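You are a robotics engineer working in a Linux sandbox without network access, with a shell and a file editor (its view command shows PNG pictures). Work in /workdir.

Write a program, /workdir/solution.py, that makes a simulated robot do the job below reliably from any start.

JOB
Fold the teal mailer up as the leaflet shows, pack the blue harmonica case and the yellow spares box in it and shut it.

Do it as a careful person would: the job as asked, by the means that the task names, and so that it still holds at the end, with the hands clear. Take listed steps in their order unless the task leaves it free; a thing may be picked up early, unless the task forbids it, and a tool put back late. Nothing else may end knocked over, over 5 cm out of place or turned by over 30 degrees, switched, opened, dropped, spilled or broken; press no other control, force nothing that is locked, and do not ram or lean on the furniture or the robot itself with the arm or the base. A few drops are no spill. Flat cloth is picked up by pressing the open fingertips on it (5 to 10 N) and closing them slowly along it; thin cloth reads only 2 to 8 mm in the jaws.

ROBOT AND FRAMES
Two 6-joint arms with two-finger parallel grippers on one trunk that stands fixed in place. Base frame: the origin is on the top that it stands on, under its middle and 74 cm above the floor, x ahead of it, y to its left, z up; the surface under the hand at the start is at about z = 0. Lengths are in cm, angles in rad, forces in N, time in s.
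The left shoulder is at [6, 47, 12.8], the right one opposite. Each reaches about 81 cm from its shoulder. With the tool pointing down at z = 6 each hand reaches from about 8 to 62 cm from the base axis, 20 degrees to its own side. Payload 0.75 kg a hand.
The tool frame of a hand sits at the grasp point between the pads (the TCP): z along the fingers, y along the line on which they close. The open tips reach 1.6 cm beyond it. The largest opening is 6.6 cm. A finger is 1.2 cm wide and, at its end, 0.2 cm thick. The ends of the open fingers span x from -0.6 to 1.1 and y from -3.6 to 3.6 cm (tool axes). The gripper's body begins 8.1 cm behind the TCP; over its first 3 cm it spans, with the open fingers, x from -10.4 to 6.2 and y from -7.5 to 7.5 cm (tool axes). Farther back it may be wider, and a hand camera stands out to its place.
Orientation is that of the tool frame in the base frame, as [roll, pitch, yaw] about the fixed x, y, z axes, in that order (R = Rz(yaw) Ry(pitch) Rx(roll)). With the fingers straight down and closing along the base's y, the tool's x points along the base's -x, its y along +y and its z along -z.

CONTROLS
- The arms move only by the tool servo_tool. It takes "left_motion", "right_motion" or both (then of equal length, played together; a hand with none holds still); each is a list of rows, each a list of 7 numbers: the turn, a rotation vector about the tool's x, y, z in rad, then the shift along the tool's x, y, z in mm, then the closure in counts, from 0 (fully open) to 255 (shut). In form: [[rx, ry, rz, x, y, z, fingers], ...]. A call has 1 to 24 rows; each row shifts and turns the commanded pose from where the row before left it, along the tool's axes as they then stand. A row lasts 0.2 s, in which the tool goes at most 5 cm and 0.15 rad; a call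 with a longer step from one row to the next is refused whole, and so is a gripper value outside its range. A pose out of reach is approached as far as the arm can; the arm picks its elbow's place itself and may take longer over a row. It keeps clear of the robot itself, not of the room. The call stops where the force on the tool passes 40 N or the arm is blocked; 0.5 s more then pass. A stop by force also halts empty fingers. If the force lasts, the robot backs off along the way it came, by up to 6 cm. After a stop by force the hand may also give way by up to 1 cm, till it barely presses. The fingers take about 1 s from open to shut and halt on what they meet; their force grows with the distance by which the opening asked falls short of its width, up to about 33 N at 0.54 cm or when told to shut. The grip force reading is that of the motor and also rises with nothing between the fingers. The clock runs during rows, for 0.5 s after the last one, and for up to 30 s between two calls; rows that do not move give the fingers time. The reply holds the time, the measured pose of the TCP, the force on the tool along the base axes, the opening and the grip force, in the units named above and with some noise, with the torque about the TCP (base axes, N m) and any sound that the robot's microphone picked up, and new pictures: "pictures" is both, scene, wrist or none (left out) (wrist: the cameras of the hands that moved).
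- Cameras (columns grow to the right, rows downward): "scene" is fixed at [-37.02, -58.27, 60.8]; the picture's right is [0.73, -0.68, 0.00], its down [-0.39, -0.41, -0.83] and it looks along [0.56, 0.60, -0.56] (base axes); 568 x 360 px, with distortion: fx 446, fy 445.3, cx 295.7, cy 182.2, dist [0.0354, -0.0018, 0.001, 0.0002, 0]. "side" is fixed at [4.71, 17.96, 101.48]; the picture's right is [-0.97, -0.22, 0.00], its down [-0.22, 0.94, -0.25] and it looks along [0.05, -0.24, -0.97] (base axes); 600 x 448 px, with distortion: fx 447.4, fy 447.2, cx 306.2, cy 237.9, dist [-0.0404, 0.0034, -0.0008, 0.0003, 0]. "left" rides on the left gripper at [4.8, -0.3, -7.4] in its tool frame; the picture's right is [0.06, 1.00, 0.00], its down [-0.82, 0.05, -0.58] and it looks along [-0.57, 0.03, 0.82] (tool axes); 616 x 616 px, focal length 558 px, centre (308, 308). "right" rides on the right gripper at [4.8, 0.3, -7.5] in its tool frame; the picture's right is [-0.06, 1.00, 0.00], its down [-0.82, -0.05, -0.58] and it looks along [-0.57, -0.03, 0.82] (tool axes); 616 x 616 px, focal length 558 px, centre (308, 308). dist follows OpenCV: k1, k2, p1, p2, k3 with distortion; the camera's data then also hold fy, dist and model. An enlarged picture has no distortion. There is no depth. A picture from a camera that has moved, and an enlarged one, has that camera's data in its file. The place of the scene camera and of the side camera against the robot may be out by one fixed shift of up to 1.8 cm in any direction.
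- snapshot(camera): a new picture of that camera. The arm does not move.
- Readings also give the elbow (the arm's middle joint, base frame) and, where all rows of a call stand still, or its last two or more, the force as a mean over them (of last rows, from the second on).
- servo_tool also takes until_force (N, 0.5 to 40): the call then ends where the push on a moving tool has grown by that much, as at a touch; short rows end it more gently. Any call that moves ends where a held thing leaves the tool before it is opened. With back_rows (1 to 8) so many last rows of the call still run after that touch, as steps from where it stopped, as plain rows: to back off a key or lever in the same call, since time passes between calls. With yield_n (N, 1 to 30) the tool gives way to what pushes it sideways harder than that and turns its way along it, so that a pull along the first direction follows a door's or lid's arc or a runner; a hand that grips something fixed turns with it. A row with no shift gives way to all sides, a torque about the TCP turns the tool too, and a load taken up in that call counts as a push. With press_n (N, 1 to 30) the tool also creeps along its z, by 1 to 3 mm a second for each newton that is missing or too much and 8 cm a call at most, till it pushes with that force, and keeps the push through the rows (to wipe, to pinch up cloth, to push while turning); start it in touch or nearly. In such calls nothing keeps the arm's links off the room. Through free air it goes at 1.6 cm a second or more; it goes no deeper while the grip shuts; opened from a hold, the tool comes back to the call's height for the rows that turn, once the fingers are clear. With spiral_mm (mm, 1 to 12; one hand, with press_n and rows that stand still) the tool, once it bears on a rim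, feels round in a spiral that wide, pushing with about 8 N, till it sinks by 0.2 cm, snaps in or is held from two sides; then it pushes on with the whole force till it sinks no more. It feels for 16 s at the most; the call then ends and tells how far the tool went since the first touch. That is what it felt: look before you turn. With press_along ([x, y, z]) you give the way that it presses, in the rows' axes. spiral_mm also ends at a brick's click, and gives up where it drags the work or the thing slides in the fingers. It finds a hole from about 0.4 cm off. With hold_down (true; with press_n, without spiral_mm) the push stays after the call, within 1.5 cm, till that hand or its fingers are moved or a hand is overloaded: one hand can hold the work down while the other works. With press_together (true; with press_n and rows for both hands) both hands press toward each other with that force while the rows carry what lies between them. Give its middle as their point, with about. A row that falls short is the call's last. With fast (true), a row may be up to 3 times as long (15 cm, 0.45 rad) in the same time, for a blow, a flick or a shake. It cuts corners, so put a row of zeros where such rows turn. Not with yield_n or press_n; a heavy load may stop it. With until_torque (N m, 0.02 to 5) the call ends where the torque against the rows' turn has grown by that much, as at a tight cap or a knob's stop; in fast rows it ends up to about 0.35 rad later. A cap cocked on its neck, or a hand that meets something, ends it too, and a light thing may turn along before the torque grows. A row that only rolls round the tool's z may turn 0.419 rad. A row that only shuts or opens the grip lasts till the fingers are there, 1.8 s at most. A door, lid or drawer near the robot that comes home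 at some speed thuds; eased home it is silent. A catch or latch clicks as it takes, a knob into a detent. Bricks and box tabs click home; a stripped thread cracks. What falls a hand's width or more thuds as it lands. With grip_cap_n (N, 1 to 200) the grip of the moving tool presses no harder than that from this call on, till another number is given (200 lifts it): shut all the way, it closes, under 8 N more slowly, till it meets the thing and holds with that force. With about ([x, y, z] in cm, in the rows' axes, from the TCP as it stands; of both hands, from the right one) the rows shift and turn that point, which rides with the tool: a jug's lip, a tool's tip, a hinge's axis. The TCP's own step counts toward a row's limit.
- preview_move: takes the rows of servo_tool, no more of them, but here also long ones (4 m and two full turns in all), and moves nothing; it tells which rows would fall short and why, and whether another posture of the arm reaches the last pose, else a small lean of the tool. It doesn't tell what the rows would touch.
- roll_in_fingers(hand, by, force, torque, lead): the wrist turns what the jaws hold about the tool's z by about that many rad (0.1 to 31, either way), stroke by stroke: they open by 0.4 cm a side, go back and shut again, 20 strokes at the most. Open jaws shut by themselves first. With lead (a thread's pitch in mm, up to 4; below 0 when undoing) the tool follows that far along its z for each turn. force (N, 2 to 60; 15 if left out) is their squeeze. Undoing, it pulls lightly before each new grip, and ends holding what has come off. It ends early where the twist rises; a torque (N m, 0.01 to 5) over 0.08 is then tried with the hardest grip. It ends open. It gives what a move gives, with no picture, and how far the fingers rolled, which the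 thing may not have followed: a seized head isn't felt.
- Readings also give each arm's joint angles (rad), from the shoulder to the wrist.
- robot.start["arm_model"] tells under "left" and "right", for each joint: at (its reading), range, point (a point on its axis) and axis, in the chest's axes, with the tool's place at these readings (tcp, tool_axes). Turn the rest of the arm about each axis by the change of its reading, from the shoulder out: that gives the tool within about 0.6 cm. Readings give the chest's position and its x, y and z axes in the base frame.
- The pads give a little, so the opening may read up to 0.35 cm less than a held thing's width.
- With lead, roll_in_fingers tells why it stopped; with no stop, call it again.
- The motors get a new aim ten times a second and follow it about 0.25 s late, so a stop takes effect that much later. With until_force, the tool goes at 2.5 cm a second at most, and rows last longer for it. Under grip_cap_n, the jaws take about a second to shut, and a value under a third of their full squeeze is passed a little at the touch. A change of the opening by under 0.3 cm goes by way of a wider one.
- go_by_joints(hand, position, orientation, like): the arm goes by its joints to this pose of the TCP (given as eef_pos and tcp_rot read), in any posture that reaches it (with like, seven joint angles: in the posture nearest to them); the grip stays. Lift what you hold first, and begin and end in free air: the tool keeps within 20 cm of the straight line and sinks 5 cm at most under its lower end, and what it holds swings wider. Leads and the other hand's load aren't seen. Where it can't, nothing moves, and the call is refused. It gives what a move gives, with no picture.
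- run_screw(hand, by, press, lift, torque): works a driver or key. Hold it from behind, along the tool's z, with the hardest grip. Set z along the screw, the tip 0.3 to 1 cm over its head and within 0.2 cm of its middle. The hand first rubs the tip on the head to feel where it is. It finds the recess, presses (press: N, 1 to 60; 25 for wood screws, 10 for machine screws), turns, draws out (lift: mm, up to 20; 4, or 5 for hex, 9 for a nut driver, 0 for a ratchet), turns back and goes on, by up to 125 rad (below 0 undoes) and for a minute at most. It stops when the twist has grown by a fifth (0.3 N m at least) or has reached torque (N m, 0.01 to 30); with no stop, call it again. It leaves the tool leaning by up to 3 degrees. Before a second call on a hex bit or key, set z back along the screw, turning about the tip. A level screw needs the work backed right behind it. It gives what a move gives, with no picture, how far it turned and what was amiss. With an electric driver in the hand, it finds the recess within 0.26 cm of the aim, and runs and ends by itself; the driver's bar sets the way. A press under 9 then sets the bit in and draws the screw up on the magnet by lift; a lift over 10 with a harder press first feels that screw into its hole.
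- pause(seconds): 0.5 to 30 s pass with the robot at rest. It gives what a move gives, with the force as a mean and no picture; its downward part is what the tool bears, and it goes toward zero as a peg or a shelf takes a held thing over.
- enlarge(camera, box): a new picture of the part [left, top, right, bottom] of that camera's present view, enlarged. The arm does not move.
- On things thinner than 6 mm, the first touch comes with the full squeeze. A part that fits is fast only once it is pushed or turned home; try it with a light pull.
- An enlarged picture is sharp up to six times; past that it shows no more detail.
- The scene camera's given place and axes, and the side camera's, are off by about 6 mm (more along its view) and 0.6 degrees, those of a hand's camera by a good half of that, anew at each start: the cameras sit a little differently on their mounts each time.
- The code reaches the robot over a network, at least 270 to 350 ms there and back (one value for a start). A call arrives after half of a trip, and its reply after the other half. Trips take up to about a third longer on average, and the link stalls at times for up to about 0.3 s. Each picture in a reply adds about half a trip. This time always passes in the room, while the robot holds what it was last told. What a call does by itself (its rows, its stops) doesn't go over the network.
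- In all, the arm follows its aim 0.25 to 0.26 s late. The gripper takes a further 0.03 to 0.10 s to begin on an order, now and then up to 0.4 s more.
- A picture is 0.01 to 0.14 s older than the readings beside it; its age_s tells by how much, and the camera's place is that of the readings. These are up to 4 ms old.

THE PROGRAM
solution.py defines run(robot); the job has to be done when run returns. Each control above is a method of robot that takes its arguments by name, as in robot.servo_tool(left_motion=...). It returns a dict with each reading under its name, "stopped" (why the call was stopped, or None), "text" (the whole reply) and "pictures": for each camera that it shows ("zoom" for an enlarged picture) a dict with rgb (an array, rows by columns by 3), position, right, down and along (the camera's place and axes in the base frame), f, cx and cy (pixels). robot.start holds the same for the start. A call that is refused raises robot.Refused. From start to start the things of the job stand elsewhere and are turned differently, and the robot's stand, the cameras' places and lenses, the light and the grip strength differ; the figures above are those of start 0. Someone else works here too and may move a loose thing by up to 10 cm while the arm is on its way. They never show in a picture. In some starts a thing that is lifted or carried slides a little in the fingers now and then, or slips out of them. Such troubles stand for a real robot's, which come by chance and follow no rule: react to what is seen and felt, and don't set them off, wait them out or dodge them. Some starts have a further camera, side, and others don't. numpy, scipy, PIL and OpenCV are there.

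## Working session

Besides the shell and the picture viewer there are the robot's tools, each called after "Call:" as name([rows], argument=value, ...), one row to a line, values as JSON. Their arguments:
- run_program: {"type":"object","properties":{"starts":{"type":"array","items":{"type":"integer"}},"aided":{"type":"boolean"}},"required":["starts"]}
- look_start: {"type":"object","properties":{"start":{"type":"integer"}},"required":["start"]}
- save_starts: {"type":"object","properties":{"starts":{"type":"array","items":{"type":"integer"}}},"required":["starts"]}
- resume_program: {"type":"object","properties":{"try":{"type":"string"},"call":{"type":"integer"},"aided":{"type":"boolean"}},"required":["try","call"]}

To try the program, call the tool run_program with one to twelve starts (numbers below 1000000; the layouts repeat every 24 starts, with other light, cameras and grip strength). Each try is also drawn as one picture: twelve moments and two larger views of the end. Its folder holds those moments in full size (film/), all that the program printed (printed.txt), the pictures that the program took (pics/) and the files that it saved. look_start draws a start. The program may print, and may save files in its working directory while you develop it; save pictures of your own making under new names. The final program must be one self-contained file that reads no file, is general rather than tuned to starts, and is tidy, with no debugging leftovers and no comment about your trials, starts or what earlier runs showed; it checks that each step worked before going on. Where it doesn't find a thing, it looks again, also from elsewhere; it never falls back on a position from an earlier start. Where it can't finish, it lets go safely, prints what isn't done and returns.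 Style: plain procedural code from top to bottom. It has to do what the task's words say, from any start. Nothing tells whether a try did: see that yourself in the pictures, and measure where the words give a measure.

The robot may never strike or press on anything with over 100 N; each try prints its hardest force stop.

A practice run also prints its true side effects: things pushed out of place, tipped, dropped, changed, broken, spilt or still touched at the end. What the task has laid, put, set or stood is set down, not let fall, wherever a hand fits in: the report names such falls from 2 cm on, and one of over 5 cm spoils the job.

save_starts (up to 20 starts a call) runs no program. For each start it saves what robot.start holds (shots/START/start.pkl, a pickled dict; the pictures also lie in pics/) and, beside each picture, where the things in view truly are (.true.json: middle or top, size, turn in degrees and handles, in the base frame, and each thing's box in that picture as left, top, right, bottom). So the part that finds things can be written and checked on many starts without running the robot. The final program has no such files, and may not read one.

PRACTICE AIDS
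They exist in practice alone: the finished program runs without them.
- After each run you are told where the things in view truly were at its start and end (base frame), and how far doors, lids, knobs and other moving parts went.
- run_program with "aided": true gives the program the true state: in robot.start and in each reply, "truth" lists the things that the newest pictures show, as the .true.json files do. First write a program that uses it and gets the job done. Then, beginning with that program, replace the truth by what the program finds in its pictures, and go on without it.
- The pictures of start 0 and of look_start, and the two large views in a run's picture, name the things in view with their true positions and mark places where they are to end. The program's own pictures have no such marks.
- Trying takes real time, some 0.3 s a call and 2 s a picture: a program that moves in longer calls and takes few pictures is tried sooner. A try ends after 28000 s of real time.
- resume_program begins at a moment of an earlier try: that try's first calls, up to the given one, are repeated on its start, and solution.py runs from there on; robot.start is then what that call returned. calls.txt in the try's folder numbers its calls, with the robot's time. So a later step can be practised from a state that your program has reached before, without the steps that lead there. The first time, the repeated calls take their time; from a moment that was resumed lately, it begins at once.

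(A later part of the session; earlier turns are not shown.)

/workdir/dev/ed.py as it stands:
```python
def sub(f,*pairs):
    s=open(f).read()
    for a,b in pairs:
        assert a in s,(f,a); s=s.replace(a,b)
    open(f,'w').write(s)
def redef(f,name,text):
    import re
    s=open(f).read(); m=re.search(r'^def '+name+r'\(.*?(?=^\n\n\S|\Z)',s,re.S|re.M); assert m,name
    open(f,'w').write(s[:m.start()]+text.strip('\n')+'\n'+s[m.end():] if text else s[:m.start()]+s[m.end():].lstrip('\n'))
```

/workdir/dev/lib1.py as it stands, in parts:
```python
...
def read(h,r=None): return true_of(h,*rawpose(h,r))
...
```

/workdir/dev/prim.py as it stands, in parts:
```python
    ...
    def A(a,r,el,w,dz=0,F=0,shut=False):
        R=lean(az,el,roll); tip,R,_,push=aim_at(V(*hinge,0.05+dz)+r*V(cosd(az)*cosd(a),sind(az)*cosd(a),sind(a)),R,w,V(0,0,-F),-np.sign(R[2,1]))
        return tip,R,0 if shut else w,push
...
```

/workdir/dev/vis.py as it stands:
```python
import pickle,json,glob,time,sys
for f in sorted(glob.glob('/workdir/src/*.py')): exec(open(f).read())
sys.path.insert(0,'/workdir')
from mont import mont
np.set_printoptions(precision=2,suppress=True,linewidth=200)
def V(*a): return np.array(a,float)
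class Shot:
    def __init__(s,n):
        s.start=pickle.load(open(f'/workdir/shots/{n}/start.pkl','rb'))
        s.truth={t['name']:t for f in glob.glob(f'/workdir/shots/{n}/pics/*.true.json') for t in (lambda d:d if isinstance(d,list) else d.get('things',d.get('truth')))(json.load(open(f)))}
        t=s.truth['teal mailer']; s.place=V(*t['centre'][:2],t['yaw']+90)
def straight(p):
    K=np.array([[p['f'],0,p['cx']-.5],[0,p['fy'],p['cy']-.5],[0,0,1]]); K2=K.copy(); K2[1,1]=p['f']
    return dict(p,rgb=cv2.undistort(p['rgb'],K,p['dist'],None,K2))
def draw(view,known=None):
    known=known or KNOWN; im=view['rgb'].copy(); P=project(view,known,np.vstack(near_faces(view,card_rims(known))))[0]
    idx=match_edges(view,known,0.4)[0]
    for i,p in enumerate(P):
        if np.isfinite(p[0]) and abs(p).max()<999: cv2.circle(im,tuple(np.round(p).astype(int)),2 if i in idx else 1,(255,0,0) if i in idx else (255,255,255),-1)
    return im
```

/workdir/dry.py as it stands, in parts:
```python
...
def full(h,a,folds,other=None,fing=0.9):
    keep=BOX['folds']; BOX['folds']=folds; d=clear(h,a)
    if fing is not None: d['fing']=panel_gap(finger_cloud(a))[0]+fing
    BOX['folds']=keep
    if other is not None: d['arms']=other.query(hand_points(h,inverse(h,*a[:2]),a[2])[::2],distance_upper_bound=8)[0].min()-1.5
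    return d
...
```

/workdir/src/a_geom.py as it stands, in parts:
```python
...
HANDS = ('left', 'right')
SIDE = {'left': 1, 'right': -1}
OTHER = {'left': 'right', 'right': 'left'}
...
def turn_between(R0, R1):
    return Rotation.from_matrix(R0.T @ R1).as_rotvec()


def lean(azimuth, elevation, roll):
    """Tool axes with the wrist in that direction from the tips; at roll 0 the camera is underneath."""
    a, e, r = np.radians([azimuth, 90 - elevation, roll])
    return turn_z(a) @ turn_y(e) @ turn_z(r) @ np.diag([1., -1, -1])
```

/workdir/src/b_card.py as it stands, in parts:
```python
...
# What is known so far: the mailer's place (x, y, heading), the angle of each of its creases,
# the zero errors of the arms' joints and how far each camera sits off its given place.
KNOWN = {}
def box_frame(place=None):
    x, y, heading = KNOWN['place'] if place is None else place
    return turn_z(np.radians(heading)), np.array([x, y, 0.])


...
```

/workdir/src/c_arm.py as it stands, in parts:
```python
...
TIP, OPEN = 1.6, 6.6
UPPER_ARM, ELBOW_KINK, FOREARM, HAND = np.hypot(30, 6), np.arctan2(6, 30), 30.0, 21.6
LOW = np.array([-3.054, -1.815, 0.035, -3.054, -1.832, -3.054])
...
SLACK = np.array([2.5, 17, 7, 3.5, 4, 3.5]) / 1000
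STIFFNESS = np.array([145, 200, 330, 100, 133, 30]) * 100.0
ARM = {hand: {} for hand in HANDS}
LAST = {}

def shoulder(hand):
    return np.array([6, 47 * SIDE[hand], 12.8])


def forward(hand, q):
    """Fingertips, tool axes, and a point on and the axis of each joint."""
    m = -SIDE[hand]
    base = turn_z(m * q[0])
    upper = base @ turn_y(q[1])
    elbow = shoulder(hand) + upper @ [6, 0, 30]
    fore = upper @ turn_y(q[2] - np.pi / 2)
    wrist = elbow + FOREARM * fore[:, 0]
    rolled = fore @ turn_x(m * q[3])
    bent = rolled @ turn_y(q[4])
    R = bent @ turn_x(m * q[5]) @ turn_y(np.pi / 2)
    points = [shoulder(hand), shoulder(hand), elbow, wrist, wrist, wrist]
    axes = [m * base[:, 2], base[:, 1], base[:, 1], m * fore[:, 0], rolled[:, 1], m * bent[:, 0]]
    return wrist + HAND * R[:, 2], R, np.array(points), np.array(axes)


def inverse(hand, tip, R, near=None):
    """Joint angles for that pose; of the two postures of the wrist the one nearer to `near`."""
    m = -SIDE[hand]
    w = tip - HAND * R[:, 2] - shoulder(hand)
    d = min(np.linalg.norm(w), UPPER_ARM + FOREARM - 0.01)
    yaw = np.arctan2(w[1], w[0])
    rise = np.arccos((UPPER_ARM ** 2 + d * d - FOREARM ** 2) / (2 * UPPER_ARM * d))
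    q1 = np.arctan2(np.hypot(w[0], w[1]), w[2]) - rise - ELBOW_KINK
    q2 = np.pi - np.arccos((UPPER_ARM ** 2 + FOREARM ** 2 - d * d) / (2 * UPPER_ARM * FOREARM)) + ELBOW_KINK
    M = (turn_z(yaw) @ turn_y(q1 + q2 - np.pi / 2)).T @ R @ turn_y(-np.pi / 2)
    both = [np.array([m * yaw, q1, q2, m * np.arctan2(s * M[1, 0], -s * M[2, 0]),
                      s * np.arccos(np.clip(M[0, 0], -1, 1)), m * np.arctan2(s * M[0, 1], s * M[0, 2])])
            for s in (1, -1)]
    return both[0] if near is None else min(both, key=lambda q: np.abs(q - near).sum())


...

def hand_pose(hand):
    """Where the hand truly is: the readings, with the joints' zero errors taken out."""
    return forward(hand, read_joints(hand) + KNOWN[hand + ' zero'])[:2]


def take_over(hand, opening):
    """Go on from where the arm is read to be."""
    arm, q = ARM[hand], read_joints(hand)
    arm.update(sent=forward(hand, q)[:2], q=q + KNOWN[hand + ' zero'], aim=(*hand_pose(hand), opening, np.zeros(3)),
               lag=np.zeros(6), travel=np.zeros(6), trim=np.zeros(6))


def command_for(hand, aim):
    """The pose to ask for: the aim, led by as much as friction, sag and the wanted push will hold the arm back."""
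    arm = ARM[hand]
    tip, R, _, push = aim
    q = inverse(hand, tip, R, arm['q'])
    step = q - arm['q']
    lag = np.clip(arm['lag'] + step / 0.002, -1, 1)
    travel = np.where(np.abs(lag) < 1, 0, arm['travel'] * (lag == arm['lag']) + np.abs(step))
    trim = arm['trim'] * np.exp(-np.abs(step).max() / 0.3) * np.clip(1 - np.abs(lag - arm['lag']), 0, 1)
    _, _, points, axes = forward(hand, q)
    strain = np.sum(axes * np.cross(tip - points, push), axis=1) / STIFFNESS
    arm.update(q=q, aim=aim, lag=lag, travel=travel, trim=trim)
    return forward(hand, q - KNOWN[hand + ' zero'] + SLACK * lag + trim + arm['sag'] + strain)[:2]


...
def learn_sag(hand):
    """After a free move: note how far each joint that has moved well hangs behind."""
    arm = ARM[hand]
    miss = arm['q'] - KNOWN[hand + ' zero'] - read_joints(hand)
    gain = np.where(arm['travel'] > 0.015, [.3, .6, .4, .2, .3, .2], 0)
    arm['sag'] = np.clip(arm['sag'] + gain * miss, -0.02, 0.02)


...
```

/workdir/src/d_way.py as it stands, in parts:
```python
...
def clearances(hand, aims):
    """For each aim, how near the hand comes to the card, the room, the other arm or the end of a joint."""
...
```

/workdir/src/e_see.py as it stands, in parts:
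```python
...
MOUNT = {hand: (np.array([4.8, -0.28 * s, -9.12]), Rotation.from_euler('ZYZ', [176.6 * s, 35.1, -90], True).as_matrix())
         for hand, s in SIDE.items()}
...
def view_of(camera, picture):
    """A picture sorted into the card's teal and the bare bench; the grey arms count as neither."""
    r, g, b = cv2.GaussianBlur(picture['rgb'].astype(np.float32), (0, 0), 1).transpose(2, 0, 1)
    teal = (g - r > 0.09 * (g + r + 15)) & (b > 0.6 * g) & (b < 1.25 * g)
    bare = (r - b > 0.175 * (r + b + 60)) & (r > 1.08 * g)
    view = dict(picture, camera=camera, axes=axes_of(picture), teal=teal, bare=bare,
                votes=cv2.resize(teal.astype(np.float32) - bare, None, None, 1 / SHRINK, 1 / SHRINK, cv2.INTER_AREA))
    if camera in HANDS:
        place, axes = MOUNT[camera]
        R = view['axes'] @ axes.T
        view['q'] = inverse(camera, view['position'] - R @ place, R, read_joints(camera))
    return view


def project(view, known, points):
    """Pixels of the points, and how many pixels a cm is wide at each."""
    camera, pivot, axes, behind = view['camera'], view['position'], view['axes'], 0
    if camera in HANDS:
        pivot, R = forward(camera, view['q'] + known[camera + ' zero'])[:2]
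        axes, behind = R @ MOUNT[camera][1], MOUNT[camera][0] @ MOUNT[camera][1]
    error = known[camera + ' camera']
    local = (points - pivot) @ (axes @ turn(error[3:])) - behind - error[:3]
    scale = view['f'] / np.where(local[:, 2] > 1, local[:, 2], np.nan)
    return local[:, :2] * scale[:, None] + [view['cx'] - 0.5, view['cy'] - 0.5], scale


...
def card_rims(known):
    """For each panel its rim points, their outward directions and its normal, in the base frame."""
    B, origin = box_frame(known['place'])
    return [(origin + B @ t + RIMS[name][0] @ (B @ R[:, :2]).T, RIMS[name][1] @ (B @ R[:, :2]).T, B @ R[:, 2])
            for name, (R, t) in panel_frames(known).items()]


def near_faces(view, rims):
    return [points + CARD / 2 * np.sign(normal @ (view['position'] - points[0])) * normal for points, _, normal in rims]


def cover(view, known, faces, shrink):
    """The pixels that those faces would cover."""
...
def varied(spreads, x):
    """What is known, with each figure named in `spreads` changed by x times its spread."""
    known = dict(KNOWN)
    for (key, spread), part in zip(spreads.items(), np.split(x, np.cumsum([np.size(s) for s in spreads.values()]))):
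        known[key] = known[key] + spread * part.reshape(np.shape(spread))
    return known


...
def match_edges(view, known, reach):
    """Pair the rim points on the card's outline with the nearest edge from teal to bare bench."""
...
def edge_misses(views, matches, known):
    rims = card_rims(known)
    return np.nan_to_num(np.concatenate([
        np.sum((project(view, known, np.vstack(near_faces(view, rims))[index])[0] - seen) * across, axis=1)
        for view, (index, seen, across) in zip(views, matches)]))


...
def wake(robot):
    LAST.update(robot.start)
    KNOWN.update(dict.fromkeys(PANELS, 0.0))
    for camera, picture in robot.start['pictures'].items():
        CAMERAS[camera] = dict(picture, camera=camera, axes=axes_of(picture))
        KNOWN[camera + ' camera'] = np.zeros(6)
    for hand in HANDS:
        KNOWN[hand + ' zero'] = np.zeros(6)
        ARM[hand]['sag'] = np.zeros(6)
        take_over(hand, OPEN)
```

```bash
cd /workdir && python3 - <<'E'
exec(open('dev/ed.py').read())
f='src/c_arm.py'
sub('src/b_card.py',("# the zero errors of the arms' joints and how far each camera sits off its given place.","# each arm's errors (six joint zeros, then its foot's shift) and each camera's (shift, then turn)."))
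sub(f,("ARM = {hand","AS_READ = np.zeros(9)\nARM = {hand"),
('''def forward(hand, q):
    """Fingertips, tool axes, and a point on and the axis of each joint."""
    m = -SIDE[hand]
''','''def forward(hand, q, error=None):
    """Fingertips, tool axes, and a point on and the axis of each joint, as they truly are at those readings."""
    error = KNOWN[hand + ' arm'] if error is None else error
    m, q, shoulder = -SIDE[hand], q + error[:6], SHOULDER[hand] + error[6:]
'''),('''def shoulder(hand):
    return np.array([6, 47 * SIDE[hand], 12.8])


''',''),("shoulder(hand)","shoulder"),("UPPER_ARM, ELBOW_KINK,","SHOULDER = {hand: np.array([6, 47 * s, 12.8]) for hand, s in SIDE.items()}\nUPPER_ARM, ELBOW_KINK,"),
('''def inverse(hand, tip, R, near=None):
    """Joint angles for that pose; of the two postures of the wrist the one nearer to `near`."""
    m = -SIDE[hand]
''','''def inverse(hand, tip, R, near=None, error=None):
    """The joints' readings for that pose; of the two postures of the wrist the one nearer to `near`."""
    error = KNOWN[hand + ' arm'] if error is None else error
    m, shoulder = -SIDE[hand], SHOULDER[hand] + error[6:]
'''),("s * M[0, 2])])\n","s * M[0, 2])]) - error[:6]\n"),
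("q - KNOWN[hand + ' zero'] + SLACK * lag + trim + arm['sag'] + strain)","q + SLACK * lag + trim + arm['sag'] + strain, AS_READ)"),
("arm['q'] - KNOWN[hand + ' zero'] - read_joints","arm['q'] - read_joints"))
redef(f,'read_joints','''
def read_joints(hand):
    R = Rotation.from_euler('xyz', LAST[hand + '_tcp_rot']).as_matrix()
    return inverse(hand, LAST[hand + '_eef_pos'] + TIP * R[:, 2], R, np.delete(LAST[hand + '_joint angles'], 2), AS_READ)
''')
redef(f,'hand_pose','''
def hand_pose(hand):
    return forward(hand, read_joints(hand))[:2]
''')
sub(f,("sent=forward(hand, q)[:2], q=q + KNOWN[hand + ' zero'],","sent=forward(hand, q, AS_READ)[:2], q=q,"))
sub('src/e_see.py',("view['q'] + known[camera + ' zero']","view['q'], known[camera + ' arm']"),("R, read_joints(camera))","R, read_joints(camera), AS_READ)"),("KNOWN[hand + ' zero'] = np.zeros(6)","KNOWN[hand + ' arm'] = AS_READ"))
E
grep -n "zero'" src/*.py
cat > /tmp/s.py <<'E'
exec(open('dev/vis.py').read())
import itertools
T={h:[] for h in HANDS}
for r in (33,36,38,39,40,41,42,44):
    for e in pickle.load(open(glob.glob(f'runs/0{r}*/log.pkl')[0],'rb')):
        if 'aim' in e and 'travel' not in e['tag'] and 'zoom' not in e['tag']:
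            for h in HANDS:
                if not T[h] or np.abs(T[h][-1][0]-e['aim'][h][0]).max()>1: T[h].append(e['aim'][h])
S=[Shot(n) for n in range(24)]; wake(S[0]); rng=np.random.default_rng(1)
def lookaim(h,uv,ln,d):
    B,o=box_frame(); R=lean(*ln); return o+B@V(*uv,0)-R@(d*MOUNT[h][1][:,2]+MOUNT[h][0]),R,OPEN,np.zeros(3)
for h in HANDS:
    s=SIDE[h]; ARM[OTHER[h]]['q']=np.array([0.3,-.3,1.3,0,1.5,0])
    sp={'place':V(1,1,1),h+' arm':np.r_[np.full(6,.025),.25,.25,.25],h+' camera':np.repeat((0.1,0.006),3)}; n=18
    KNOWN['place']=V(9,-16,0)
    def rel(x):
        k=varied(sp,x); B,o=box_frame(k['place']); return np.concatenate([np.r_[B.T@(p-o),5*turn_between(R,a[1])] for a in T[h] for p,R in [forward(h,inverse(h,*a[:2]),k[h+' arm'])[:2]]])
    G=np.column_stack([(rel(dx)-rel(0*dx))/1e-4 for dx in 1e-4*np.eye(n)]); G=G.T@G/len(T[h])
    C=[]
    while len(C)<260:
        c=([(13,10),(13,-10),(22,0),(20,8),(20,-8),(7,13),(7,-13)][rng.integers(7)],(s*15*int(rng.integers(0,13)),10*int(rng.integers(3,10)),30*int(rng.integers(-5,7))),int(rng.choice([20,26,32])))
        ok=True
        for i in (22,23,5,8,6,2,18,14):
            KNOWN['place']=S[i].place; a=lookaim(h,*c)
            if a[0][2]<7 or clearances(h,[a])[0]<3.5: ok=False; break
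        if not ok: continue
        I=[]
        for i in (22,23,5,8):
            KNOWN['place']=S[i].place; a=lookaim(h,*c); v=dict(camera=h,q=inverse(h,*a[:2]),position=a[0],axes=None,f=558,cx=308,cy=308,teal=np.zeros((616,616)))
            v['teal']=cover(v,KNOWN,near_faces(v,card_rims(KNOWN)),1)>0; v['bare']=~v['teal']; v['bare'][170:,:110]=0; v['bare'][170:,-110:]=0
            m=[match_edges(v,KNOWN,0.2)]; e0=edge_misses([v],m,KNOWN)
            J=np.column_stack([(edge_misses([v],m,varied(sp,dx))-e0)/1e-4 for dx in 1e-4*np.eye(n)]); A=8*J.T@J
            N=np.zeros((n,6)); N[12:]=np.diag([.5]*3+[.3]*3)
            I.append(A-A@N@np.linalg.inv(N.T@A@N+np.eye(6))@N.T@A)
        C.append((c,np.array(I),np.degrees(v['q']).round()))
    err=lambda L:np.sqrt(np.mean([np.trace(G@np.linalg.inv(A)) for A in np.eye(n)+sum(C[i][1] for i in L)]))
    L=[]
    for k in range(7):
        L.append(min(range(len(C)),key=lambda i:err(L+[i])))
        for j in range(len(L)): L[j]=min(range(len(C)),key=lambda i:err(L[:j]+[i]+L[j+1:]))
        print(h,k+1,round(err(L),3))
        if k==5: print(*[(C[i][0],C[i][2]) for i in sorted(L,key=lambda i:C[i][2][5]+C[i][2][3])],sep='\n')
E
time python3 - < /tmp/s.py
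```

```text
left 1 0.542
left 2 0.277
left 3 0.205
left 4 0.173
left 5 0.16
left 6 0.152
(((7, 13), (75, 70, -60), 26), array([  66.,   12.,   99.,   15.,   54., -106.]))
(((7, 13), (135, 50, -90), 32), array([102., -16., 134., -47.,  48.,  -5.]))
(((7, 13), (45, 40, 90), 32), array([ 55.,  -9., 136.,  60.,  61., -25.]))
(((7, 13), (90, 70, 30), 32), array([ 98., -12., 124.,  -4.,  49.,  40.]))
(((7, -13), (75, 40, 120), 32), array([76., 27., 76., 38., 38., 69.]))
(((13, 10), (90, 30, -150), 32), array([ 52.,  -7., 125.,  77.,  33., 114.]))
left 7 0.144
right 1 0.617
right 2 0.322
right 3 0.22
right 4 0.18
right 5 0.16
right 6 0.153
(((7, -13), (-180, 40, -90), 32), array([ 110.,   10.,  112.,  -46.,   83., -143.]))
(((13, -10), (-75, 90, 30), 32), array([  29.,   -4.,  103.,   -0.,   81., -106.]))
(((7, 13), (-135, 70, 30), 26), array([106., -10., 130., -22.,  53.,  43.]))
(((7, -13), (0, 50, 150), 20), array([ 38.,  14., 105.,  23.,  94.,  63.]))
(((7, 13), (-30, 50, 150), 32), array([ 63.,  22.,  71.,  40.,  86., 120.]))
(((22, 0), (-105, 30, 180), 32), array([ 38., -23., 136.,  70.,  34.,  93.]))
right 7 0.146
real	0m54.737s
user	0m54.409s
sys	0m0.285s
```

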